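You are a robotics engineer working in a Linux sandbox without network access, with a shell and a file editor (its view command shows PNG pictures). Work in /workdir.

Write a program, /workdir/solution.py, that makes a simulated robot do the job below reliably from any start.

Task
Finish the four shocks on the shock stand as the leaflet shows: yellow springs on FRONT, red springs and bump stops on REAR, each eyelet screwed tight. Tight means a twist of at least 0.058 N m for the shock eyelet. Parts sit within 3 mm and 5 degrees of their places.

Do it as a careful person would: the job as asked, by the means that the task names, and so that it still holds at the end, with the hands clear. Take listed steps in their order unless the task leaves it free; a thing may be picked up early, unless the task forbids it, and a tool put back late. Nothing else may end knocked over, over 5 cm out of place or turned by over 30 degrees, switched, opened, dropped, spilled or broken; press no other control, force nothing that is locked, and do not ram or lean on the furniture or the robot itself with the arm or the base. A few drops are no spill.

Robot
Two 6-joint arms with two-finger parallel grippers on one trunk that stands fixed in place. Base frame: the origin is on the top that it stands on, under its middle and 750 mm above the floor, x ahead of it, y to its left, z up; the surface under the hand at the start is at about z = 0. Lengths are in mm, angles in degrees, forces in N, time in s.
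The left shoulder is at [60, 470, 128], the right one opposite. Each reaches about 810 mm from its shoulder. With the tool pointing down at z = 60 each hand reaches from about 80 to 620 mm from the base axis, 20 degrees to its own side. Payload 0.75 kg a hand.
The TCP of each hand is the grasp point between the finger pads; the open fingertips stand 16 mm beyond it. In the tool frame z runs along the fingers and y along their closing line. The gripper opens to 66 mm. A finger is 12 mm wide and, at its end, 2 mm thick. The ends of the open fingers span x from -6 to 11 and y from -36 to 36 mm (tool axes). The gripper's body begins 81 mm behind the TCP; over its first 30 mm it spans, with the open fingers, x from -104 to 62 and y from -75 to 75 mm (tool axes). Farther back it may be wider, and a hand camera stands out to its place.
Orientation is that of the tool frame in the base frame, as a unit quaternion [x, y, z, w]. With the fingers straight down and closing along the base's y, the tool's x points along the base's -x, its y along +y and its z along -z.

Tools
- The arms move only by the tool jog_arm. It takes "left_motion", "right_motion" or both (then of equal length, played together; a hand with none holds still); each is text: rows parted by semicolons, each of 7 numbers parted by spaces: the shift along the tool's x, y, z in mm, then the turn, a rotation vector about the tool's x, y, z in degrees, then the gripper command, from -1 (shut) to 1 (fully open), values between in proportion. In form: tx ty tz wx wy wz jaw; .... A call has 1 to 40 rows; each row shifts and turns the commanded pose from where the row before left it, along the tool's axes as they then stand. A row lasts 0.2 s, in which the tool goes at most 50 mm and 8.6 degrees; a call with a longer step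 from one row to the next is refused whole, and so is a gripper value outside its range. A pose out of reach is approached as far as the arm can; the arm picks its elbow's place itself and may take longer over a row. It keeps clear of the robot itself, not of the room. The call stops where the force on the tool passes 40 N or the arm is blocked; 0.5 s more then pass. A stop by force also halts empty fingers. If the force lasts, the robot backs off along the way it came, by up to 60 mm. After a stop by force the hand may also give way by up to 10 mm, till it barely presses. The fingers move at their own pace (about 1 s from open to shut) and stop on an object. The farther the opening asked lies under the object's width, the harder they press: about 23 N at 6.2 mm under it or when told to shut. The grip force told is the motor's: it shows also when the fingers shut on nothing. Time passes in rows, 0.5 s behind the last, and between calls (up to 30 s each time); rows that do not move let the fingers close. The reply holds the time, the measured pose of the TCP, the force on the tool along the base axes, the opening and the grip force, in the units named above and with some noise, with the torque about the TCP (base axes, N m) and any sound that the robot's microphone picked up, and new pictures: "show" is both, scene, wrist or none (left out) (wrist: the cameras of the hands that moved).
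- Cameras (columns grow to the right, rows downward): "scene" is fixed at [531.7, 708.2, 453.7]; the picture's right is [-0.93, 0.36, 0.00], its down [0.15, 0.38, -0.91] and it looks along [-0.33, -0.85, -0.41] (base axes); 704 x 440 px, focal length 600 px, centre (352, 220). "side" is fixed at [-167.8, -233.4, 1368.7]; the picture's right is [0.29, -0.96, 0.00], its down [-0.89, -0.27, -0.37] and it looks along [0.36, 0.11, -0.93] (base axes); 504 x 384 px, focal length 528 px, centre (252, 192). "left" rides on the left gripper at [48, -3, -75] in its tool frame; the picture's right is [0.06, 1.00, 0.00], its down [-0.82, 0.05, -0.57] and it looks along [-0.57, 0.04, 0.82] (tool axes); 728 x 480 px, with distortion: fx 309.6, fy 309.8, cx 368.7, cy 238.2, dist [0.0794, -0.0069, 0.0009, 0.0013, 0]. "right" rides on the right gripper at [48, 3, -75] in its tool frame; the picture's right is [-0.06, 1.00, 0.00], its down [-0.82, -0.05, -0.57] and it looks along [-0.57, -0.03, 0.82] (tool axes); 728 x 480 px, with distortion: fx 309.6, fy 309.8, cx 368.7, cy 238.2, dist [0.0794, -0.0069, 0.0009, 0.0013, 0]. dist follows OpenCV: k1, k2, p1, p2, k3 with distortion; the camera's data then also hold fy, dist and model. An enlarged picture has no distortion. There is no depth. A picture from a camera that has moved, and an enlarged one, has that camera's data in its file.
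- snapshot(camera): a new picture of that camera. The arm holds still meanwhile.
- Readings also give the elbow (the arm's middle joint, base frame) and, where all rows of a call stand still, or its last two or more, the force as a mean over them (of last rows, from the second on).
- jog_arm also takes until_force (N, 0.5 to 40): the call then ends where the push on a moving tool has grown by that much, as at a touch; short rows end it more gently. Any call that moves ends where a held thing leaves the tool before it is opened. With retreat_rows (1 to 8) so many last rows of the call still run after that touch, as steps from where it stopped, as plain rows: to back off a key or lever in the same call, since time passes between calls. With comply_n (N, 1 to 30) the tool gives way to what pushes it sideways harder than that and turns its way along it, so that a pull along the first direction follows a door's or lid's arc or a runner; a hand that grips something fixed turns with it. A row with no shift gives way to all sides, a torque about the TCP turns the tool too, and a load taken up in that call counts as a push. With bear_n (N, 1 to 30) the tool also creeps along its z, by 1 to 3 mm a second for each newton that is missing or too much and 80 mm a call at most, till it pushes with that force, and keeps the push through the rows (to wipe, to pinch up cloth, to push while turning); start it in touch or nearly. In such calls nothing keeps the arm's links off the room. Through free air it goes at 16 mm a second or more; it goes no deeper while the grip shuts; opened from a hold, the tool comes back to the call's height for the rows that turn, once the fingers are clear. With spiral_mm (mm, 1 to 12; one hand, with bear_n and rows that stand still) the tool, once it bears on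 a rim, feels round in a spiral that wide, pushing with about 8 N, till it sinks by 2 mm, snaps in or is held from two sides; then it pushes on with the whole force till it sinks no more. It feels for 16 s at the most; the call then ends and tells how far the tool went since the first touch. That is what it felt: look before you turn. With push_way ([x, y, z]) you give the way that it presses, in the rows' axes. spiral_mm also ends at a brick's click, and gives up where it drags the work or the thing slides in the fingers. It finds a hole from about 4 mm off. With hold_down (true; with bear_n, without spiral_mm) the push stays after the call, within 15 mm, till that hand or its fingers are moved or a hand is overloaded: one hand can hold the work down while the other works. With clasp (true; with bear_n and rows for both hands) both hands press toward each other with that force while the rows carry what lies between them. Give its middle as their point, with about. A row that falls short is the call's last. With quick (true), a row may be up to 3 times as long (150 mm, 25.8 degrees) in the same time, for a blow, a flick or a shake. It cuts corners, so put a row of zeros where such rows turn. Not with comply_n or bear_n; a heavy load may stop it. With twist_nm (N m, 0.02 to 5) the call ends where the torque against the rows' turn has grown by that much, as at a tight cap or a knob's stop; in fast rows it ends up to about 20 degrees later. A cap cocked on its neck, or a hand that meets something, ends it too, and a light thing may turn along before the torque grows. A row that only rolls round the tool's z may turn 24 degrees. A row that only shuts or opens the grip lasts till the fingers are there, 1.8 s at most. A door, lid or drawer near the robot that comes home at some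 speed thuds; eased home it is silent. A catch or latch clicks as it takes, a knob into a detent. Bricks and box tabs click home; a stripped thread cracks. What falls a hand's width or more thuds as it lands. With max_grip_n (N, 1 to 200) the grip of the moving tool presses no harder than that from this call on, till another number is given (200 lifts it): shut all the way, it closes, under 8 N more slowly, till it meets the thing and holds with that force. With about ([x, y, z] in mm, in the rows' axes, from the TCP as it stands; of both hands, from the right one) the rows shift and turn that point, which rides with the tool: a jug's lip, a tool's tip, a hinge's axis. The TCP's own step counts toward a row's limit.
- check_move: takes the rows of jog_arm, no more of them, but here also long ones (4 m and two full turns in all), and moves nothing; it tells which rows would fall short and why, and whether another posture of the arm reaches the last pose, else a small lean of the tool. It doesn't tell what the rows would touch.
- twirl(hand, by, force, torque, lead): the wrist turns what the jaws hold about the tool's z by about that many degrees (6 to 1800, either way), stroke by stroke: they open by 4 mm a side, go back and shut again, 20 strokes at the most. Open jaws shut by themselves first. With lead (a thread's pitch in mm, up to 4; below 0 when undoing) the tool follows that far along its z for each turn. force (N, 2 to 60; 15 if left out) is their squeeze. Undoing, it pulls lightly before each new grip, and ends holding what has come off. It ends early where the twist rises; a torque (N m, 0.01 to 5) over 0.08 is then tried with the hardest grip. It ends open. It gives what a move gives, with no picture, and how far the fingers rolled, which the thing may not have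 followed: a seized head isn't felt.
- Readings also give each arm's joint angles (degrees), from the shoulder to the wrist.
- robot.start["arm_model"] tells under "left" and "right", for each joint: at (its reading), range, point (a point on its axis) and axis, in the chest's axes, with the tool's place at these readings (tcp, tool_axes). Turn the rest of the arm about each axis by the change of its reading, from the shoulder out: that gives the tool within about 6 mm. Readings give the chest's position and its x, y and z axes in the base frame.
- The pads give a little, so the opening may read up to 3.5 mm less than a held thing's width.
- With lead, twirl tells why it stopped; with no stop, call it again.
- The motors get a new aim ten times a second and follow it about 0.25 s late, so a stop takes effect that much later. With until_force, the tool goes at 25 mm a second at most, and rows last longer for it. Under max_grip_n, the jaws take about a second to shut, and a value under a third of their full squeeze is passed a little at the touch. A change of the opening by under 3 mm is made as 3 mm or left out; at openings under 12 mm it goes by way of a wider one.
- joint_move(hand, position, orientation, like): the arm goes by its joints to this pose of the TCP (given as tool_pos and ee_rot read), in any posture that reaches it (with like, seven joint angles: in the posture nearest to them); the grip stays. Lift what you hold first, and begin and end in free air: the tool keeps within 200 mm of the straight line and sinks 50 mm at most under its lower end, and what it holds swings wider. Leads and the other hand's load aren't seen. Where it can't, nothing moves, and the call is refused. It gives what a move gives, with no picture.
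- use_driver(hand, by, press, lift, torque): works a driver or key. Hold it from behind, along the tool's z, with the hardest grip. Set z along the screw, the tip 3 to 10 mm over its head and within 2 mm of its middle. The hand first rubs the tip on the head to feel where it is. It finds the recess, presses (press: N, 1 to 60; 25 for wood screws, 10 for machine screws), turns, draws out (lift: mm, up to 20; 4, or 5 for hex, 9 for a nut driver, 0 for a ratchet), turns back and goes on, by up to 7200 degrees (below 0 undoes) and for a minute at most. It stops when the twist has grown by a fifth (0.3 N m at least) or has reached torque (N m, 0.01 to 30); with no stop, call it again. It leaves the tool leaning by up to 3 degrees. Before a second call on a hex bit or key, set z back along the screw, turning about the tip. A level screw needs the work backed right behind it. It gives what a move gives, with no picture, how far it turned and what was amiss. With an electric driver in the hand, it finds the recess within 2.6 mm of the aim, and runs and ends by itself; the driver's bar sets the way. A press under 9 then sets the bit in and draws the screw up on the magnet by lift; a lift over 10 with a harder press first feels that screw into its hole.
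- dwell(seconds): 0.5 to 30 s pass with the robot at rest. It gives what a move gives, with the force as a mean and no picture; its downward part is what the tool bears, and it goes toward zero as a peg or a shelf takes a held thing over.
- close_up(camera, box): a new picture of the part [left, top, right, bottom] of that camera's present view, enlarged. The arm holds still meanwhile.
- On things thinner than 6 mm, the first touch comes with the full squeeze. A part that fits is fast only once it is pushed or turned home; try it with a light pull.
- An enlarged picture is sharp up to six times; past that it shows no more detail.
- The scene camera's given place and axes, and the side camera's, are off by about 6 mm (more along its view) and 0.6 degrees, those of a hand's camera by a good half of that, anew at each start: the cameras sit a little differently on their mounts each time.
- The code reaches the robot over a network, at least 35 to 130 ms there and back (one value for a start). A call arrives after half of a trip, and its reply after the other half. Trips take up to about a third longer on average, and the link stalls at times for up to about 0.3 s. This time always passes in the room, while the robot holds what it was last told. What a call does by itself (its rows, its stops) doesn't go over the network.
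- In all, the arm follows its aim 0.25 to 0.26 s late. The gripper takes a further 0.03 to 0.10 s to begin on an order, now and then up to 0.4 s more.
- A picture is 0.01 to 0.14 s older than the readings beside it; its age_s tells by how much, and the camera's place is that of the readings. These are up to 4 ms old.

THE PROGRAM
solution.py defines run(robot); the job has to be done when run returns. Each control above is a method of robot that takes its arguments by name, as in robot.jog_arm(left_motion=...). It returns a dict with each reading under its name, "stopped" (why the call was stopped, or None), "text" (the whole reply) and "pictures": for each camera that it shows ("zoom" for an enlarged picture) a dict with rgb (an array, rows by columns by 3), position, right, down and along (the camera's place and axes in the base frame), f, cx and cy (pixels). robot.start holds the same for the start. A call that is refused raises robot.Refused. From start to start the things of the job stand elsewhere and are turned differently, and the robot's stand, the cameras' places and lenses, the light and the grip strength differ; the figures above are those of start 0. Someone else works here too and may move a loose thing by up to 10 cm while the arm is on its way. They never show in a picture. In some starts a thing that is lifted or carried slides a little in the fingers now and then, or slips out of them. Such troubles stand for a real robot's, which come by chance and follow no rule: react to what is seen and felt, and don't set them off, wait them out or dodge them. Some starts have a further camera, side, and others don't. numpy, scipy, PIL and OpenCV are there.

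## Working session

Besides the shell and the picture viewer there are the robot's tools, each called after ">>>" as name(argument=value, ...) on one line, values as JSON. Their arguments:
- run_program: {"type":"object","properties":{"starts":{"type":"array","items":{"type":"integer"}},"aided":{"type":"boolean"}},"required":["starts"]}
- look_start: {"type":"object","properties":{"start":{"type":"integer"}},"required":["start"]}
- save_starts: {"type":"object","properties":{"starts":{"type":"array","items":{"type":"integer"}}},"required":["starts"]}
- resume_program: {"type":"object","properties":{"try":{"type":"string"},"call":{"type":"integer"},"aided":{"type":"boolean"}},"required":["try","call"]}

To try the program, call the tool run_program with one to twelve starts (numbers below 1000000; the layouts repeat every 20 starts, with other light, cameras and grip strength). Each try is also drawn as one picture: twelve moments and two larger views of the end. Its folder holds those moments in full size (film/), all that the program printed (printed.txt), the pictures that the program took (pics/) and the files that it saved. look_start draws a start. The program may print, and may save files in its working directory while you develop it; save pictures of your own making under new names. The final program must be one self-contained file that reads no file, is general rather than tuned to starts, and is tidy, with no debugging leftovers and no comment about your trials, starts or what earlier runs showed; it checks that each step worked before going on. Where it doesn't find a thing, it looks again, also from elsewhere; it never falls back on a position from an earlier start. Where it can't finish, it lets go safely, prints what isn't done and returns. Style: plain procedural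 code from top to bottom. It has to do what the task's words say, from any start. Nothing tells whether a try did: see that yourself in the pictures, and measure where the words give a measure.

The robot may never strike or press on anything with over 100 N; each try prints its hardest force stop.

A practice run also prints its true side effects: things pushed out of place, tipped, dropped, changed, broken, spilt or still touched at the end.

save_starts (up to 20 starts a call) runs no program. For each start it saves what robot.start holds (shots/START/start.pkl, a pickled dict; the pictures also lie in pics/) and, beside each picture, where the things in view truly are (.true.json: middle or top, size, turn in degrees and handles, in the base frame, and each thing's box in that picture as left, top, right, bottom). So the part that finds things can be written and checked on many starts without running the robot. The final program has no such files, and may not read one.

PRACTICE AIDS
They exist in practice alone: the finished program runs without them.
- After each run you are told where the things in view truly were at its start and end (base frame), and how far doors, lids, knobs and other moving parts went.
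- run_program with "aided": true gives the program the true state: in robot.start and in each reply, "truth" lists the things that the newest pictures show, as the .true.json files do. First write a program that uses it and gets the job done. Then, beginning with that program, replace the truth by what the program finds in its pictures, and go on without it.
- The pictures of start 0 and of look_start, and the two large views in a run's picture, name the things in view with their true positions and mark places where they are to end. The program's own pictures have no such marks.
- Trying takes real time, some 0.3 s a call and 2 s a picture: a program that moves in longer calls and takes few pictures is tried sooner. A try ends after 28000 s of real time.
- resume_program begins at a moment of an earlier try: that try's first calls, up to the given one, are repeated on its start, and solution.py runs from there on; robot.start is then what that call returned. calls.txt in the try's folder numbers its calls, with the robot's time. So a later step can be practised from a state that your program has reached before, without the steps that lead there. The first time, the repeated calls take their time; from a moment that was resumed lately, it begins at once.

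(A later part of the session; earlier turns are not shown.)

```bash
cd /workdir; cat src/p0_head.py src/p1_arm.py
```

```text
"""Finishes the four shocks on the shock stand.

Lengths are in mm, angles in radians unless a name says otherwise, and poses are 4 x 4 matrices.
The world frame is that of the grid on the cutting mat, which lies close to the base frame.
"""
from itertools import product

import cv2
import numpy as np
from scipy.optimize import least_squares
from scipy.spatial.transform import Rotation

DEG = np.pi / 180
HANDS = ("left", "right")
SIDE = {"left": 1, "right": -1}
X, Y, Z = np.eye(3)
HALF_TURN = np.diag([-1.0, 1.0, -1.0, 1.0])

STEPS = ("collar", "bump stop", "short spring", "long spring", "cup", "eyelet")
PARTS_OF = {"FRONT": ("collar", "short spring", "cup", "eyelet"),
            "REAR": ("collar", "bump stop", "long spring", "cup", "eyelet")}
MAT_Z = 16.0
STAND_Z = 34.0
ENGAGED = 3.0  # how far above its seat an eyelet sits before it is screwed down

ARM = {}
WORLD = {}


class Trouble(Exception):
    """A step cannot be carried out."""


def note(*a): pass  #D
def keep(*a): pass  #D
def dump(*a): pass  #D
def state(*a): pass  #D
def checkpoint(*a): pass  #D


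# ---------------------------------------------------------------- geometry

def rot(vector):
    return cv2.Rodrigues(np.asarray(vector, float))[0]


def rotvec(matrix):
    return Rotation.from_matrix(matrix).as_rotvec()


def pose(rotation, position):
    result = np.eye(4)
    result[:3, :3], result[:3, 3] = rotation, position
    return result


def shift(vector):
    return pose(np.eye(3), vector)


def lifted(frame, height):
    return shift(Z * height) @ frame


def turn_about(point, vector):
    rotation = rot(vector)
    return pose(rotation, point - rotation @ point)


def inverse(frame):
    return pose(frame[:3, :3].T, -frame[:3, :3].T @ frame[:3, 3])


def apply(frame, points):
    return np.asarray(points) @ frame[:3, :3].T + frame[:3, 3]


def unit(vector):
    return vector / np.maximum(np.linalg.norm(vector, axis=-1, keepdims=True), 1e-9)


def wrap(angle, period=2 * np.pi):
    return (angle + period / 2) % period - period / 2


def align(start, end):
    """The shortest rotation that takes one direction to another."""
    axis = np.cross(start, end)
    if np.linalg.norm(axis) < 1e-9:
        return np.eye(3) if start @ end > 0 else rot(unit(np.cross(start, [0.6, 0.8, 0.1])) * np.pi)
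    return rot(unit(axis) * np.arctan2(np.linalg.norm(axis), start @ end))


def downward(yaw, pitch=0.0):
    """A tool orientation with a level closing line. A positive pitch lifts the camera's side."""
    return rot(Z * yaw) @ np.diag([-1.0, 1.0, -1.0]) @ rot(Y * pitch)


def heading(frame):
    return np.arctan2(-frame[0, 1], frame[1, 1])


def tilt_of(frame):
    return np.arccos(np.clip(frame[2, 2], -1, 1))
# ---------------------------------------------------------------- the arms

HAND_TO_TOOL = np.array([[0.0, 0, 1], [0, 1, 0], [-1, 0, 0]])
FRICTION = np.array([0.3, 0.5, 0.4, 0.15, 0.1, 0.3]) * DEG
STICKING = np.array([0.35, 0.3, 0.2, -1, -1, 0.4]) * DEG
SAG = np.array([0.0, 0.9, 0.55, 0.0, 0.15, 0.1]) * DEG
LOWEST_ANGLES = np.array([-74, -112, 13, -150, 15, -157]) * DEG
HIGHEST_ANGLES = np.array([74, 40, 132, 150, 122, 157]) * DEG
CALIBRATION_SPREAD = np.r_[[2.5 * DEG] * 6, [4.0] * 3, [0.4 * DEG] * 3, [6.0, 6.0, 3.0], [0.2 * DEG] * 3]
STEADY_BEND = 28 * DEG
LIFT, SPIN = np.eye(6)[[1, 5]]
FULL_GAP = 66.0


def set_up_arms(robot):
    start = robot.start
    for hand in HANDS:
        model = start["arm_model"][hand]
        points = np.array([model["point"][1], model["point"][3], model["point"][5], model["tcp"]])
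        ARM[hand] = {"shoulder": points[0] + start["chest position"],
                     "links": np.linalg.norm(np.diff(points, axis=0), axis=1),
                     "errors": np.zeros(18), "foot": np.eye(4), "sightings": [], "residual": None,
                     "sag": SAG.copy(), "bias": np.zeros(6), "passes": 0, "in step": False,
                     "opening": FULL_GAP, "held": None, "outlook": None}
    take_readings(start)
    for hand in HANDS:
        ARM[hand]["aim"] = ARM[hand]["read"]
        ARM[hand]["mount"] = inverse(ARM[hand]["read"]) @ camera_as_read(start["pictures"][hand])


def take_readings(reply):
    for hand in HANDS:
        if hand + "_tool_pos" in reply:
            rotation = Rotation.from_quat(reply[hand + "_ee_rot"]).as_matrix()
            ARM[hand].update(read=pose(rotation, reply[hand + "_tool_pos"]), gap=reply[hand + "_finger_gap"],
                             force=np.array(reply[hand + "_ft_force"]), twist=-rotation[:, 2] @ reply[hand + "_torque"])
    return reply


def camera_as_read(picture):
    axes = np.array([picture["right"], picture["down"], picture["along"]]).T
    return pose(Rotation.from_matrix(axes).as_matrix(), picture["position"])


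def joints(hand, tool):
    """Pan, lift, elbow bend, forearm roll, wrist pitch and spin for a pose of the tool."""
    upper, fore, palm = ARM[hand]["links"]
    wrist = tool[:3, 3] - palm * tool[:3, 2] - ARM[hand]["shoulder"]
    pan = np.arctan2(wrist[1], wrist[0])
    bend = np.arccos(min((wrist @ wrist - upper ** 2 - fore ** 2) / (2 * upper * fore), 1.0))
    lift = -np.arctan2(wrist[2], np.hypot(*wrist[:2])) - np.arctan2(fore * np.sin(bend), upper + fore * np.cos(bend))
    rest = (rot(Z * pan) @ rot(Y * (lift + bend))).T @ tool[:3, :3] @ HAND_TO_TOOL.T
    return np.array([pan, lift, bend, np.arctan2(rest[1, 0], -rest[2, 0]),
                     np.arctan2(np.hypot(*rest[0, 1:]), rest[0, 0]), np.arctan2(rest[0, 1], rest[0, 2])])


def linkage(hand, angles):
    """A point on each joint's axis, the axes, and the pose of the tool."""
    upper, fore, palm = ARM[hand]["links"]
    point, rotation, points, axes = ARM[hand]["shoulder"], np.eye(3), [], []
    for axis, angle, length in zip((Z, Y, Y, X, Y, X), angles, (0, upper, fore, 0, 0, palm)):
        points.append(point)
        axes.append(rotation @ axis)
        rotation = rotation @ rot(axis * angle)
        point = point + length * rotation[:, 0]
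    return np.array(points), np.array(axes), pose(rotation @ HAND_TO_TOOL, point)


def arm_foot(hand, errors):
    return shift(errors[12:15]) @ turn_about(ARM[hand]["shoulder"], errors[15:18])


def camera_mount(hand, errors=None):
    errors = ARM[hand]["errors"] if errors is None else errors
    return ARM[hand]["mount"] @ pose(rot(errors[9:12]), errors[6:9])


def with_residual(hand, tool, sign):
    """Near the last picture, adds or takes off what the arm's model could not explain in that picture."""
    if ARM[hand]["residual"] is None:
        return tool
    seen_at, move, turn = ARM[hand]["residual"]
    apart = np.linalg.norm(tool[:3, 3] - seen_at[:3, 3]) + 150 * np.linalg.norm(tool[:3, :3] - seen_at[:3, :3])
    weight = sign * np.exp(-(apart / 120) ** 2)
    return pose(rot(turn * weight) @ tool[:3, :3], tool[:3, 3] + move * weight)


def tool_at(hand, angles):
    """The true pose of the tool when the joints read these angles."""
    arm = ARM[hand]
    return with_residual(hand, arm["foot"] @ linkage(hand, angles + arm["errors"][:6])[2], 1)


def true_tool(hand):
    return tool_at(hand, joints(hand, ARM[hand]["read"]))


def angles_for(hand, tool):
    """What the joints read when the tool truly has this pose."""
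    arm = ARM[hand]
    return joints(hand, inverse(arm["foot"]) @ with_residual(hand, tool, -1)) - arm["errors"][:6]


def reach_margin(hand, tool):
    """The angle that the joint nearest to its limit has left."""
    angles = angles_for(hand, tool)
    return min(np.min(angles - LOWEST_ANGLES), np.min(HIGHEST_ANGLES - angles))


def leaned(hand, tool, pivot=None, bend=0.0, give=0.0):
    """The pose, leaned toward the shoulder about a point as far as reaching it requires.

    A nearly straight elbow is unsteady, so a bend may be asked for, less give times the lean that it costs.
    """
    pivot = tool[:3, 3] if pivot is None else pivot
    axis = unit(np.cross(pivot - ARM[hand]["shoulder"], Z))
    for lean in np.r_[np.arange(0, 6, 0.25), np.arange(6, 45)] * DEG:
        result = turn_about(pivot, axis * lean) @ tool
        angles = angles_for(hand, result)
        if angles[2] > max(LOWEST_ANGLES[2], bend - give * lean) and angles[4] < HIGHEST_ANGLES[4]:
            return result
    return tool


def raised(hand, goal, tip, rise):
    """The pose with the tip straight above its place in a goal, for which the elbow need not get much straighter."""
    above = lifted(goal, rise)
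    return leaned(hand, above, apply(above, tip), min(angles_for(hand, goal)[2], STEADY_BEND) - 3 * DEG)


def calibrate(hand, read, camera, covariance):
    """Fits the offsets of joints, camera and foot to all places at which the camera has seen itself."""
    arm = ARM[hand]
    certainty = np.linalg.inv(2 * covariance + np.diag(np.r_[[0.2] * 3, [0.04 * DEG] * 3] ** 2))
    arm["sightings"] = arm["sightings"][:9] + arm["sightings"][9:][-24:] + [(joints(hand, read), camera, certainty)]
    errors = arm["errors"]
    for _ in range(3 if len(arm["sightings"]) < 6 else 1):
        normal, pull = np.diag(CALIBRATION_SPREAD ** -2), -errors * CALIBRATION_SPREAD ** -2
        foot, mount = arm_foot(hand, errors), camera_mount(hand, errors)
        for angles, seen, weight in arm["sightings"]:
            points, axes, tool = linkage(hand, angles + errors[:6])
            points, expected = apply(foot, points), foot @ tool @ mount
            place, rotation, zero = expected[:3, 3], expected[:3, :3], np.zeros((3, 3))
            slope = np.block([[np.cross(axes, place - points).T, rotation, zero, np.eye(3),
                               np.cross(np.eye(3), place - points[0]).T],
                              [axes.T, zero, rotation, zero, np.eye(3)]])
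            miss = np.r_[seen[:3, 3] - place, rotvec(seen[:3, :3] @ rotation.T)]
            if len(arm["sightings"]) > 6:
                weight = weight / np.sqrt(1 + miss @ weight @ miss / 12)
            normal += slope.T @ weight @ slope
            pull += slope.T @ weight @ miss
        errors = errors + np.linalg.solve(normal, pull)
    arm.update(errors=errors, foot=arm_foot(hand, errors), residual=None)
    seen, expected = camera @ inverse(camera_mount(hand)), tool_at(hand, joints(hand, read))
    arm["residual"] = (seen, seen[:3, 3] - expected[:3, 3], rotvec(seen[:3, :3] @ expected[:3, :3].T))


def jog(hand, rows, rest=1, **options):
    """Plays rows of shifts and turns (in degrees) with the present opening, and then rows of rest."""
    arm = ARM[hand]
    jaw = 2 * arm["opening"] / FULL_GAP - 1
    rows = [[*row, jaw] for row in list(rows) + [np.zeros(6)] * rest]
    for first in range(0, len(rows), 40):
        text = ";".join(" ".join("%.4f" % value for value in row) for row in rows[first:first + 40])
        try:
            reply = take_readings(WORLD["robot"].jog_arm(**{hand + "_motion": text}, **options))
            stop = reply["stopped"] or "out of reach" in reply["text"] and "the pose is out of reach"
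        except WORLD["robot"].Refused as refusal:
            stop = str(refusal)
        if stop:
            arm.update({"aim": arm["read"], "in step": False})
            raise Trouble("the %s arm was stopped: %s" % (hand, stop))


def play(hand, path, rest=1, **options):
    """Sends the motors' aim through the given joint angles, one row each."""
    rows = []
    for angles in path:
        aim = linkage(hand, np.r_[angles[:2], max(angles[2], 4 * DEG), angles[3:]])[2]
        step = inverse(ARM[hand]["aim"]) @ aim
        turn = rotvec(step[:3, :3])
        count = int(max(np.linalg.norm(step[:3, 3]) / 48, np.linalg.norm(turn) / (8.4 * DEG))) + 1
        rows += [np.r_[rot(turn * i / count).T @ step[:3, 3], turn / DEG] / count for i in range(count)]
        ARM[hand]["aim"] = aim
    jog(hand, rows, rest, **options)


def set_opening(hand, opening, **options):
    ARM[hand]["opening"] = opening
    play(hand, [], **options)


def get_in_step(hand):
    """Gives the arm an aim that is exactly known. The hand has to be in free air."""
    aim = linkage(hand, joints(hand, ARM[hand]["read"]) - ARM[hand]["sag"])[2]
    try:
        take_readings(WORLD["robot"].joint_move(hand=hand, position=aim[:3, 3].tolist(),
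                                                orientation=Rotation.from_matrix(aim[:3, :3]).as_quat().tolist()))
        ARM[hand].update({"aim": aim, "in step": True})
    except WORLD["robot"].Refused as refusal:
        print("The %s arm goes on from its readings: %s" % (hand, refusal))


def follow(hand, legs, pace=36.0, rest=1):
    """Moves along legs, each a list of joint angles, at up to pace mm a row and easing at their ends."""
    arm = ARM[hand]
    last, path = joints(hand, arm["aim"]), []
    for leg in legs:
        corners = np.array([last] + [angles - arm["sag"] for angles in leg])
        tools = np.array([linkage(hand, angles)[2] for angles in corners])
        lengths = np.maximum(np.linalg.norm(np.diff(tools[:, :3, 3], axis=0), axis=1) / pace,
                             np.linalg.norm(np.diff(tools[:, :3, :3], axis=0), axis=(1, 2)) / (11 * DEG))
        way = np.r_[0, np.cumsum(lengths + 1e-6)]
        count = int(1.4 * way[-1]) + 1
        shares = np.arange(1, count + 1) / count
        eased = (shares - 0.4 * np.sin(2 * np.pi * shares) / (2 * np.pi)) * way[-1]
        path += list(np.array([np.interp(eased, way, column) for column in corners.T]).T)
        last = corners[-1]
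    play(hand, path, rest)
    arm.update(bias=np.zeros(6), passes=0)


def offset_from(hand, goal, tip):
    """How far a point that rides with the tool is from where a pose puts it."""
    return apply(true_tool(hand), tip) - apply(goal, tip)


def hover(hand, goal, tip, tolerance, passes=8):
    """Comes down on a pose in free air, with a run-up in every joint so that friction leaves the same lag each time.

    This is repeated until the tip is near enough, and teaches how the arm lags there. Returns whether it is.
    """
    arm = ARM[hand]
    angles = angles_for(hand, goal)
    way = angles - angles_for(hand, raised(hand, goal, tip, 10))
    way[1] = max(way[1], 0.5 * DEG)
    signs = np.where(np.abs(way) > 0.3 * DEG, np.sign(way), 1)
    extra = signs * np.maximum(1.3 * DEG - way * signs, 0)
    for count in range(passes):
        end = angles - arm["sag"] - arm["bias"] + FRICTION * signs
        play(hand, [end - way - extra * share for share in (1, 1, 0.6)]
             + [end - (way + 0.4 * extra) * share for share in (0.8, 0.55, 0.3, 0.1, 0)])
        arm["bias"] = arm["bias"] + (joints(hand, arm["read"]) - angles) / (arm["passes"] + 1.3)
        arm["passes"] = min(arm["passes"] + 1, 2)
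        offset = offset_from(hand, goal, tip)
        note("hover", offset)  #D
        if np.hypot(*offset[:2]) < tolerance * (1 + 0.12 * count) and -2.5 < offset[2] < 4:
            return True
    return False


def nudge(hand, goal, tip, free=True):
    """A short straight move. Joints that would hardly turn stay stuck, and the others make up for them."""
    arm = ARM[hand]
    now = joints(hand, arm["read"])
    points, axes, tool = linkage(hand, now)
    slope = np.r_[np.cross(axes, apply(tool, tip) - points).T, axes.T * 60] * np.c_[[1, 1, 0.6, 1, 1, 1]]
    wanted = angles_for(hand, goal) - now
    moving = np.abs(wanted) > STICKING
    change = np.zeros(6)
    change[moving] = np.linalg.lstsq(slope[:, moving], slope @ wanted, rcond=None)[0]
    start = now - arm["sag"] - arm["bias"] + FRICTION * np.clip(change / (0.1 * DEG), -1, 1)
    count = int(np.linalg.norm(offset_from(hand, goal, tip)) / 4) + 2
    play(hand, [start + change * (i + 1) / count for i in range(count)])
    if free:
        arm["bias"] = arm["bias"] + 0.3 * (np.abs(change) > 0.15 * DEG) * (joints(hand, arm["read"]) - now - change)
    note("nudge", offset_from(hand, goal, tip), change / DEG, (joints(hand, arm["read"]) - now - change) / DEG, arm["force"], arm["gap"])  #D
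    return offset_from(hand, goal, tip)


def slide(hand, goal, tip, free=True):
    """Goes straight up or down to a pose, unless it is held up. Returns how far from it the tip ends."""
    height = offset_from(hand, goal, tip)[2]
    for rise in np.linspace(height, 0, int(abs(height) / 16) + 2)[1:]:
        if nudge(hand, raised(hand, goal, tip, rise), tip, free)[2] * np.sign(height) > 6:
            break
    return offset_from(hand, goal, tip)


def shoulder_turn(hand, goal, tip):
    """The turn of the shoulder's lift alone that brings the tip to its height in a pose."""
    points, axes, tool = linkage(hand, joints(hand, ARM[hand]["read"]))
    return -offset_from(hand, goal, tip)[2] / np.cross(axes[1], apply(tool, tip) - points[1])[2]


def sink(hand, goal, tip, swings=np.zeros(5)):
    """Lowers the tool to a pose's height by the shoulder alone, which keeps it from straying, and swings it meanwhile."""
    arm, turn = ARM[hand], shoulder_turn(hand, goal, tip)
    start = joints(hand, arm["read"]) - arm["sag"] - arm["bias"] + LIFT * FRICTION * np.sign(turn)
    play(hand, [start + LIFT * turn * (i + 1) / len(swings) + SPIN * swing for i, swing in enumerate(swings)])
    note("sink", offset_from(hand, goal, tip), len(swings), arm["force"], arm["gap"])  #D
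    return offset_from(hand, goal, tip)
```

```bash
cd /workdir; cat src/p6_plans.py src/p8_screw.py src/p9_run.py
```

```text
# ---------------------------------------------------------------- choosing grips and places

YAWS = np.arange(24) * 15 * DEG
LOWEST_PITCH, HIGHEST_PITCH = -57 * DEG, 43 * DEG
PLAY = 12.0
DETOUR = 3.0
RING_LEAD = 42 * DEG


def stands(part):
    return tilt_of(part["pose"]) < (20 if part["kind"] == "eyelet" else 8) * DEG


def hold_on(part):
    """The width at which a part is taken, and the stretch of its axis that the pads are to cover."""
    kind, shape = part["kind"], SHAPES[part["kind"]]
    if kind == "eyelet":
        return (7.0, 4.5, 14.0) if stands(part) else (11.0, -13.0, -4.0)
    if "spring" in kind:
        return 2 * shape["radius"], shape["height"] / 2 - 22, shape["height"] / 2
    return 2 * shape["radius"], -2.0 if kind == "cup" else 0.5 - shape["height"] / 2, shape["height"] / 2 - 0.5


def pitch_of(tool):
    return np.arctan2(tool[2, 0], -tool[2, 2])


def effort(hand, tool, rise, points, cylinders):
    """How awkward it is to come down to a pose from a height above it. Infinite where it cannot be done."""
    angles = np.array([angles_for(hand, tool), angles_for(hand, leaned(hand, lifted(tool, rise)))])
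    margin = min(np.min(angles - LOWEST_ANGLES), np.min(HIGHEST_ANGLES - angles))
    if margin < 0 or angles[0, 2] < STEADY_BEND - 8 * DEG:
        return np.inf
    cloud = apply(tool, points)
    rooms = np.array([clearance(cloud, cylinders).min(), headroom(cloud[points[:, 2] < -14]).min(), 30.0])
    if cloud[:, 2].min() < MAT_Z - 1.5:
        rooms[2] = 2 * apart(beyond_box(cloud, WORLD["board"]), cloud[:, 2] - MAT_Z).min()
    if rooms.min() < 2.5:
        return np.inf
    stretch = max(STEADY_BEND + 4 * DEG - angles[1, 2], 0)
    return np.sum([5, 3, 3] / rooms) + 8 / (margin / DEG + 4) + outreach(cloud) / 12 + 0.1 * abs(angles[0, 5]) + 3 * stretch


def grip_pose(part, yaw, pitch):
    """The pose in which the pads cover the most of a part and stay off the ground, and the share that they cover."""
    width, low, high = hold_on(part)
    line = apply(part["pose"], np.outer(np.linspace(low, high, 12), Z))
    rotation, best = downward(yaw, pitch), (-1.0, None)
    tips = np.array([PAD + [x * (5.3 + 0.26 * back), y * ((width + PLAY) / 2 + out * (2 + 0.21 * back)), -back]
                     for back in (0, 3, 6, 9, 12, 16) for x in (-1, 1) for y in (-1, 1) for out in (0, 1)]) @ rotation.T
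    depth = np.ptp(line @ rotation[:, 2]) / 2
    depth = depth + 1.5 * (abs(pitch) > 0.1) if stands(part) else max(depth + 1.5, 4.0)
    beside_board = beyond_box(part["pose"][:3, 3], WORLD["board"]) > 0
    for across, aside in product((0, -3, 3) if beside_board else (0,), (0, -2, 2, -4, 4, -5, 5)):
        penalty = 0.015 * abs(aside) + 0.06 * abs(across)
        if best[0] + penalty > 0.97:
            continue
        place = line.mean(0) - rotation @ (PAD + [aside, across, -depth])
        while headroom(tips + place).min() < 1.6:
            place = place + 0.5 * Z
        local = (line - place) @ rotation - PAD
        inside = np.minimum(-local[:, 2], 4.5 - 0.2 * local[:, 2] - np.abs(local[:, 0]))
        cover = np.clip(inside + 0.5, 0, 2).mean() / 2 - penalty
        if cover > best[0]:
            best = cover, pose(rotation, place)
    return best


def grips(hand, part):
    """For each angle between fingers and part, the best way to take it: effort and pose of the tool."""
    frame = part["pose"]
    if part["kind"] == "eyelet" and stands(part):
        yaws, pitches = heading(frame) + np.array([0, np.pi]), (0, -10, -20)
    elif stands(part):
        yaws, pitches = YAWS, (0, -10, -20, -30)
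    else:
        yaws = YAWS if frame[2, 2] < -0.99 else np.arctan2(frame[1, 2], frame[0, 2]) + np.array([0, np.pi])
        pitches = (-56, -52, -44, -36, -27, -18, -9, 0, 9, 18, 27, 34, 38, 42)
    points, cylinders, best = hand_points(hold_on(part)[0] + PLAY), obstacles([part]), {}
    for pitch in np.array(pitches) * DEG:
        for yaw in yaws:
            cover, tool = grip_pose(part, yaw, pitch)
            if cover < 0.15:
                continue
            cost = effort(hand, tool, 35, points, cylinders) + 0.25 / cover + 0.5 * abs(pitch)
            cost += sum(2.0 for failed in part["failed grips"] if np.abs(failed - tool)[:3, :3].max() < 0.3)
            slant = round(np.arctan2(*(frame[:3, 2] @ tool[:3, :3])[[0, 2]]) / (4 * DEG))
            if cost < best.get(slant, (np.inf,))[0]:
                best[slant] = cost, tool
    return list(best.values())


def as_held(part, tool):
    """The part in the tool's frame, once the fingers have closed on it."""
    frame = inverse(tool) @ part["pose"]
    if part["kind"] in ("collar", "bump stop") and frame[2, 2] > 0:
        frame = frame @ HALF_TURN
    rotation = align(frame[:3, 2], unit(frame[:3, 2] * [1, 0, 1])) @ frame[:3, :3]
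    return {"kind": part["kind"], "pose": pose(rotation, frame[:3, 3] * [1, 0, 1]), "width": hold_on(part)[0]}


def underside(held):
    return apply(held["pose"], -Z * SHAPES[held["kind"]]["height"] / 2)


def placing(held, yaw, tilt, place):
    """The pose of the tool that tips the held part so far about the closing line and rests it on a place."""
    level = downward(yaw)
    rotation = align(level @ held["pose"][:3, 2], rot(level[:, 1] * tilt) @ Z) @ level
    height = -lowest_point(SHAPES[held["kind"]], rotation @ held["pose"][:3, :3])
    return pose(rotation, place + Z * height - rotation @ held["pose"][:3, 3])


def on_shock(hand, held, shock, yaw, level):
    """The pose of the tool that has the held part on a shock's axis with its underside at a level."""
    place = np.r_[shock["foot"][:2], level]
    return leaned(hand, placing(held, yaw, 0.0, place), place, STEADY_BEND, 1.5)


def plan_mounting(hand, held, shock):
    """The effort of putting the held part on a shock, the yaw for it, and the level at which to let go."""
    kind, best = held["kind"], (np.inf, None, None)
    yaws, seat = YAWS, seat_level(kind, shock)
    if kind == "eyelet":
        ring = heading(placing(held, 0.0, 0.0, np.zeros(3)) @ held["pose"])
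        yaws, seat = heading(WORLD["stand frame"]) - ring + RING_LEAD + np.array([-0.5, 0.5]) * np.pi, seat + ENGAGED
    excess = max(abs(pitch_of(placing(held, 0.0, 0.0, np.zeros(3))) / DEG + 10) - 24, 0)
    if excess > 8:
        return best
    points, cylinders = hand_points(held["width"] + 5), obstacles()
    for yaw in yaws:
        lean = tilt_of(on_shock(hand, held, shock, yaw, tip_level(shock) + 8) @ held["pose"])
        if lean > (6 if kind == "eyelet" else 1) * DEG:
            continue
        for level in np.arange(seat, max(seat, min(seat + 26, entry_level(kind, shock) - 14)) + 0.1, 2):
            cost = effort(hand, on_shock(hand, held, shock, yaw, level), tip_level(shock) + 20 - level, points, cylinders)
            total = cost + (level - seat) / 30 + 0.2 * lean / DEG + 0.5 * excess
            best = min(best, (total, yaw, level), key=lambda plan: plan[0])
            if cost < 1.4:
                break
    return best


def free_spots(hands):
    """A few places on the mat with room round them, where these hands work well."""
    places = CELLS[::10, ::10].reshape(-1, 2)
    places = places[beyond_box(places, WORLD["board"]) < -30]
    cylinders = np.vstack([obstacles(), [[*place, 25, 0] for place in WORLD["pegs"]]])
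    room = np.minimum((np.linalg.norm(places[:, None] - cylinders[:, :2], axis=2) - cylinders[:, 2]).min(1),
                      beyond_box(places, WORLD["stand"]))
    reach = np.max([np.abs(np.linalg.norm(places - ARM[hand]["shoulder"][:2], axis=1) - 380) for hand in hands], 0)
    costs, spots = 60 / np.clip(room, 1, 90) + (reach / 130) ** 2 + 100 * (room < 28), []
    while len(spots) < 5 and costs.min() < 100:
        spots.append((costs.min() / 2, np.r_[places[costs.argmin()], MAT_Z]))
        costs[np.linalg.norm(places - spots[-1][1][:2], axis=1) < 40] = np.inf
    return spots


def resting(held, yaw, tilt, spot):
    """The pose of the tool for letting go of a part on the mat, and how far the part then still has to fall."""
    tool = placing(held, yaw, tilt, spot)
    fall = max(MAT_Z + 0.8 - apply(tool, hand_points(held["width"]))[:, 2].min(), 0)
    return lifted(tool, fall), fall


def plan_setting_down(hand, held, spots):
    """The effort of putting the held part on the mat so that it is better to take, with place, yaw and tilt.

    It is stood upright if the hand can be pitched that far, and else laid on its side.
    """
    best, lying = (np.inf, None, None, None), (97 if held["kind"] == "eyelet" else 90) * DEG
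    points, cylinders = hand_points(held["width"] + PLAY), obstacles()
    for tilts in (np.array([0, 4, -4, 8, -8]) * DEG, np.array([1, -1, 0.95, -0.95]) * lying):
        pitches = [pitch_of(placing(held, 0.0, tilt, np.zeros(3))) for tilt in tilts]
        tilts = [tilt for tilt, pitch in zip(tilts, pitches) if LOWEST_PITCH < pitch < HIGHEST_PITCH]
        for tilt in tilts[:3]:
            for spot_cost, spot in spots:
                for yaw in YAWS[::2]:
                    tool, fall = resting(held, yaw, tilt, spot)
                    cost = effort(hand, tool, 35, points, cylinders) + spot_cost + min(6 * abs(tilt), DETOUR) + fall / 3
                    if abs(tilt) > 1 and cost < best[0]:
                        part = {"kind": held["kind"], "pose": tool @ held["pose"]}
                        cost += min(effort(hand, grip_pose(part, yaw + turn, pitch * DEG)[1], 35, points, cylinders)
                                    for turn, pitch in ((np.pi * (tilt < 0), 40), (np.pi * (tilt > 0), -52)))
                    best = min(best, (cost, spot, yaw, tilt), key=lambda plan: plan[0])
        if best[0] < np.inf:
            break
    return best


def hand_beside(shock):
    return "left" if shock["foot"][1] > 0 else "right"


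def choose_grip(part, shock):
    """The hand and the pose of its tool that bring a part to a shock, or nearer to it, with the least effort."""
    choices = [(cost + 0.2 * (hand != WORLD["working"]), hand, tool) for hand in HANDS for cost, tool in grips(hand, part)]
    choices.sort(key=lambda choice: choice[0])
    best, spots = (np.inf, None, None), {hand: free_spots((hand, hand_beside(shock))) for hand in HANDS}
    for cost, hand, tool in choices:
        if cost < best[0]:
            best = min(best, (cost + plan_mounting(hand, as_held(part, tool), shock)[0], hand, tool), key=lambda plan: plan[0])
    for cost, hand, tool in choices:
        if cost + DETOUR + 0.5 < best[0]:
            cost += DETOUR + plan_setting_down(hand, as_held(part, tool), spots[hand])[0]
            best = min(best, (cost, hand, tool), key=lambda plan: plan[0])
    if best[1] is None:
        raise Trouble("no hand can take the %s where it lies" % part["kind"])
    note("grip", best[1], best[0], heading(best[2]) / DEG, pitch_of(best[2]) / DEG)  #D
    return best[1:]
# ---------------------------------------------------------------- screwing the eyelets on

THREAD_LENGTH = 4 * 360 * DEG
TIGHT = 0.10
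TWIST_PER_ANGLE = 0.0035 / DEG
PAD_WINDUP = 3.5 * DEG
SCREW_GRIP = 18
SCREW_OPENING = 26.0
ON_AXIS = np.array([0.0, 0.0, 14.5])


def roll(hand, opening, turn):
    """Opens or shuts the fingers, and then turns the tool about its own axis."""
    arm, count = ARM[hand], int(abs(turn) / (23.5 * DEG)) + 1
    arm.update(opening=opening, aim=arm["aim"] @ pose(rot(Z * turn), [0, 0, 0]))
    jog(hand, [np.zeros(6)] + [np.r_[np.zeros(5), turn / DEG / count]] * count, max_grip_n=SCREW_GRIP)


def ring_grip(hand, shock):
    """The pose of the tool that has its axis on the shaft and its pads on the flats of the eyelet's ring."""
    still_up = ENGAGED * max(1 - shock["turned"] / THREAD_LENGTH, 0)
    ring = np.r_[shock["foot"][:2], seat_level("eyelet", shock) + still_up + 22]
    tools = [leaned(hand, pose(downward(shock["ring"] + half), ring + ON_AXIS), ring, 35 * DEG, 1.0) for half in (0, np.pi)]
    return min(tools, key=lambda tool: abs(angles_for(hand, tool)[5]))


def settle(hand, grip, way):
    """Lowers (way 1) or lifts (way -1) the open fingers to the height of a grip, and leaves the shoulder unstrained."""
    arm = ARM[hand]
    for _ in range(5):
        if way * offset_from(hand, grip, ON_AXIS)[2] > 1.2:
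            turn = way * max(abs(shoulder_turn(hand, grip, ON_AXIS)), 0.2 * DEG)
            play(hand, [joints(hand, arm["aim"]) + LIFT * turn * share for share in (0.5, 1)])
    play(hand, [joints(hand, arm["aim"]) - LIFT * FRICTION * way])
    note("settle", way, offset_from(hand, grip, ON_AXIS))  #D
    return offset_from(hand, grip, ON_AXIS)


def reach_ring(hand, shock):
    """Looks how the eyelet stands, and puts the open fingers round its ring."""
    seat = seat_level("eyelet", shock)
    ARM[hand]["opening"] = SCREW_OPENING
    travel(hand, raised(hand, ring_grip(hand, shock), ON_AXIS, 26), rest=3)
    views = look_twice(hand, np.r_[shock["foot"][:2], seat], 110)
    if not fit_stand(views, 5):
        find_stand(take_overview())
        raise Trouble("the stand was not where it had been")
    frame, _, share = pose_on_shock("eyelet", shock, views, [seat + 2], [np.zeros(3)])
    if share > 0.65 * LEAST_SHARE["eyelet"]:
        shock["ring"] = heading(frame)
    grip = ring_grip(hand, shock)
    note("ring", hand, shock["ring"] / DEG, 180 - tilt_of(grip) / DEG, angles_for(hand, grip) / DEG)  #D
    for _ in range(4):
        hover(hand, raised(hand, grip, ON_AXIS, 10), ON_AXIS, 1.0)
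        sink(hand, grip, ON_AXIS)
        if np.abs(settle(hand, grip, 1) * [1, 1, 0.7]).max() < 2:
            return
    raise Trouble("the fingers do not come to rest round the eyelet")


def mean_twist(hand):
    """The wrist's twist against a forward turn, friction included, as the mean of several readings."""
    readings = [ARM[hand]["twist"]]
    for _ in range(3):
        jog(hand, [])
        readings.append(ARM[hand]["twist"])
    note("twists", np.array(readings))  #D
    return np.mean(readings)


def turn_until_tight(hand, shock):
    """Turns the ring by half turns, and from the thread's end on by small steps, until it is tight.

    It goes on until the ring is in line with the stand, if that takes little more. Returns the twist reached.
    """
    arm = ARM[hand]
    roll(hand, SCREW_OPENING, -15 * DEG)
    roll(hand, SCREW_OPENING, 15 * DEG)
    frictions, twist = [mean_twist(hand)] * 2, 0.0
    roll(hand, 0.0, 0.0)
    flats = arm["gap"]
    while shock["turned"] < 2.5 * THREAD_LENGTH:
        grip = ring_grip(hand, shock)
        offset = offset_from(hand, grip, ON_AXIS)
        askew = wrap(heading(true_tool(hand)) + PAD_WINDUP - heading(WORLD["stand frame"]) - np.pi / 2, np.pi)
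        nearly_in_line, pried = 2 * DEG < askew < 30 * DEG, arm["gap"] > flats + 1.0
        note("screw", shock["turned"] / DEG, joints(hand, arm["read"])[5] / DEG, arm["gap"], arm["twist"], twist, offset, askew / DEG)  #D
        if twist > (0.8 if pried else 2 if nearly_in_line else 1) * TIGHT:
            note("tight", shock["turned"] / DEG, arm["gap"], np.array(frictions), twist, askew / DEG)  #D
            return twist
        if not 4.5 < arm["gap"] < 8.5 or np.hypot(*offset[:2]) > 4.5:
            raise Trouble("the fingers are not on the flats of the eyelet")
        back = np.pi * (joints(hand, arm["aim"])[5] > (60 if twist < 0.04 else 135) * DEG)
        if back or abs(offset[2]) > 3.5:
            roll(hand, SCREW_OPENING, -back)
            height = offset_from(hand, grip, ON_AXIS)[2]
            if abs(height) > 2.5:
                settle(hand, grip, np.sign(height))
        step = min(askew if nearly_in_line else max((1.3 * TIGHT - twist) / TWIST_PER_ANGLE, 4 * DEG), 18 * DEG)
        if twist < 0.7 * TIGHT:
            step = max(step, min(THREAD_LENGTH - shock["turned"], 95 * DEG - joints(hand, arm["aim"])[5]))
        shock["turned"] += step
        roll(hand, 0.0, step)
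        if shock["turned"] < THREAD_LENGTH + DEG and arm["twist"] < np.median(frictions) + 0.06:
            frictions.append(arm["twist"])
            twist = 0.0
        else:
            twist = mean_twist(hand) - np.median(frictions)
    raise Trouble("the eyelet turns without getting tight")


def screw_on(shock):
    """Screws a shock's eyelet tight, and looks whether it has come all the way down."""
    hand = max(HANDS, key=lambda hand: tilt_of(ring_grip(hand, shock)))
    reach_ring(hand, shock)
    twist = turn_until_tight(hand, shock)
    shock["ring"] = heading(true_tool(hand))
    set_opening(hand, SCREW_OPENING)
    slide(hand, lifted(true_tool(hand), 15), ON_AXIS, False)
    frame = inspect(hand, "eyelet", shock)
    if frame is None or frame[2, 3] - SHAPES["eyelet"]["height"] / 2 > seat_level("eyelet", shock) + 1.6:
        raise Trouble("the eyelet is not down on its cup")
    shock["tight"] = True
    print("The eyelet of %s is tight at %.2f N m." % (name_of(shock), twist))
# ---------------------------------------------------------------- the job

def set_up(robot):
    set_up_arms(robot)
    unknown = (np.array([200.0, -400.0]), np.array([500.0, 400.0]))
    WORLD.update({"robot": robot, "board": unknown, "stand": unknown, "stand found": False, "shocks": [], "parts": [],
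                  "lumps": [[350.0, 0.0, 250.0, 150.0]], "leaflet": (515.0, -400.0, 400.0), "pegs": None,
                  "searched": [], "lost": [], "surveys": 0, "working": None})


def name_of(shock):
    return "the %s %s shock" % ("outer" if abs(shock["along"]) > 50 else "inner", shock["kind"])


def persist(action, is_done, rounds, *arguments):
    """Repeats an action until it has had its effect, and clears up after each mishap. Returns whether it has."""
    for _ in range(rounds):
        try:
            recover()
            if is_done():
                return True
            action(*arguments)
        except (Trouble, ValueError, WORLD["robot"].Refused) as trouble:
            print("Mishap: %s." % trouble)
            note("TROUBLE", traceback.format_exc(-2) if not isinstance(trouble, Trouble) else trouble)  #D
    return is_done()


def begin():
    for hand in HANDS:
        park(hand)
    survey()


def assemble():
    """Takes the leaflet's steps in their order, and stops at one that cannot be finished."""
    if not persist(begin, lambda: WORLD["pegs"] is not None, 3):
        return
    for kind in STEPS:
        for shock in sorted(missing(kind), key=lambda shock: shock["foot"][1]):
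            checkpoint("%s%d" % (kind.replace(" ", ""), shock["along"]))  #D
            if not persist(bring_part, lambda: kind in shock["parts"], 12, kind, shock):
                return
            checkpoint("screw%d" % shock["along"]) if kind == "eyelet" else None  #D
            if kind == "eyelet" and not persist(screw_on, lambda: shock["tight"], 8, shock):
                return


def report():
    undone = ["%s on %s" % (kind, name_of(shock)) for kind in STEPS for shock in missing(kind)]
    undone += ["tightening the eyelet of " + name_of(shock) for shock in WORLD["shocks"] if not shock["tight"]]
    if not WORLD["shocks"]:
        print("Not done: anything, since the shock stand was not found.")
    else:
        print("Not done: %s." % "; ".join(undone) if undone else "All four shocks are finished.")


def run(robot):
    set_up(robot)
    assemble()
    persist(lambda: park(WORLD["working"]), lambda: WORLD["working"] is None, 3)
    report()
```

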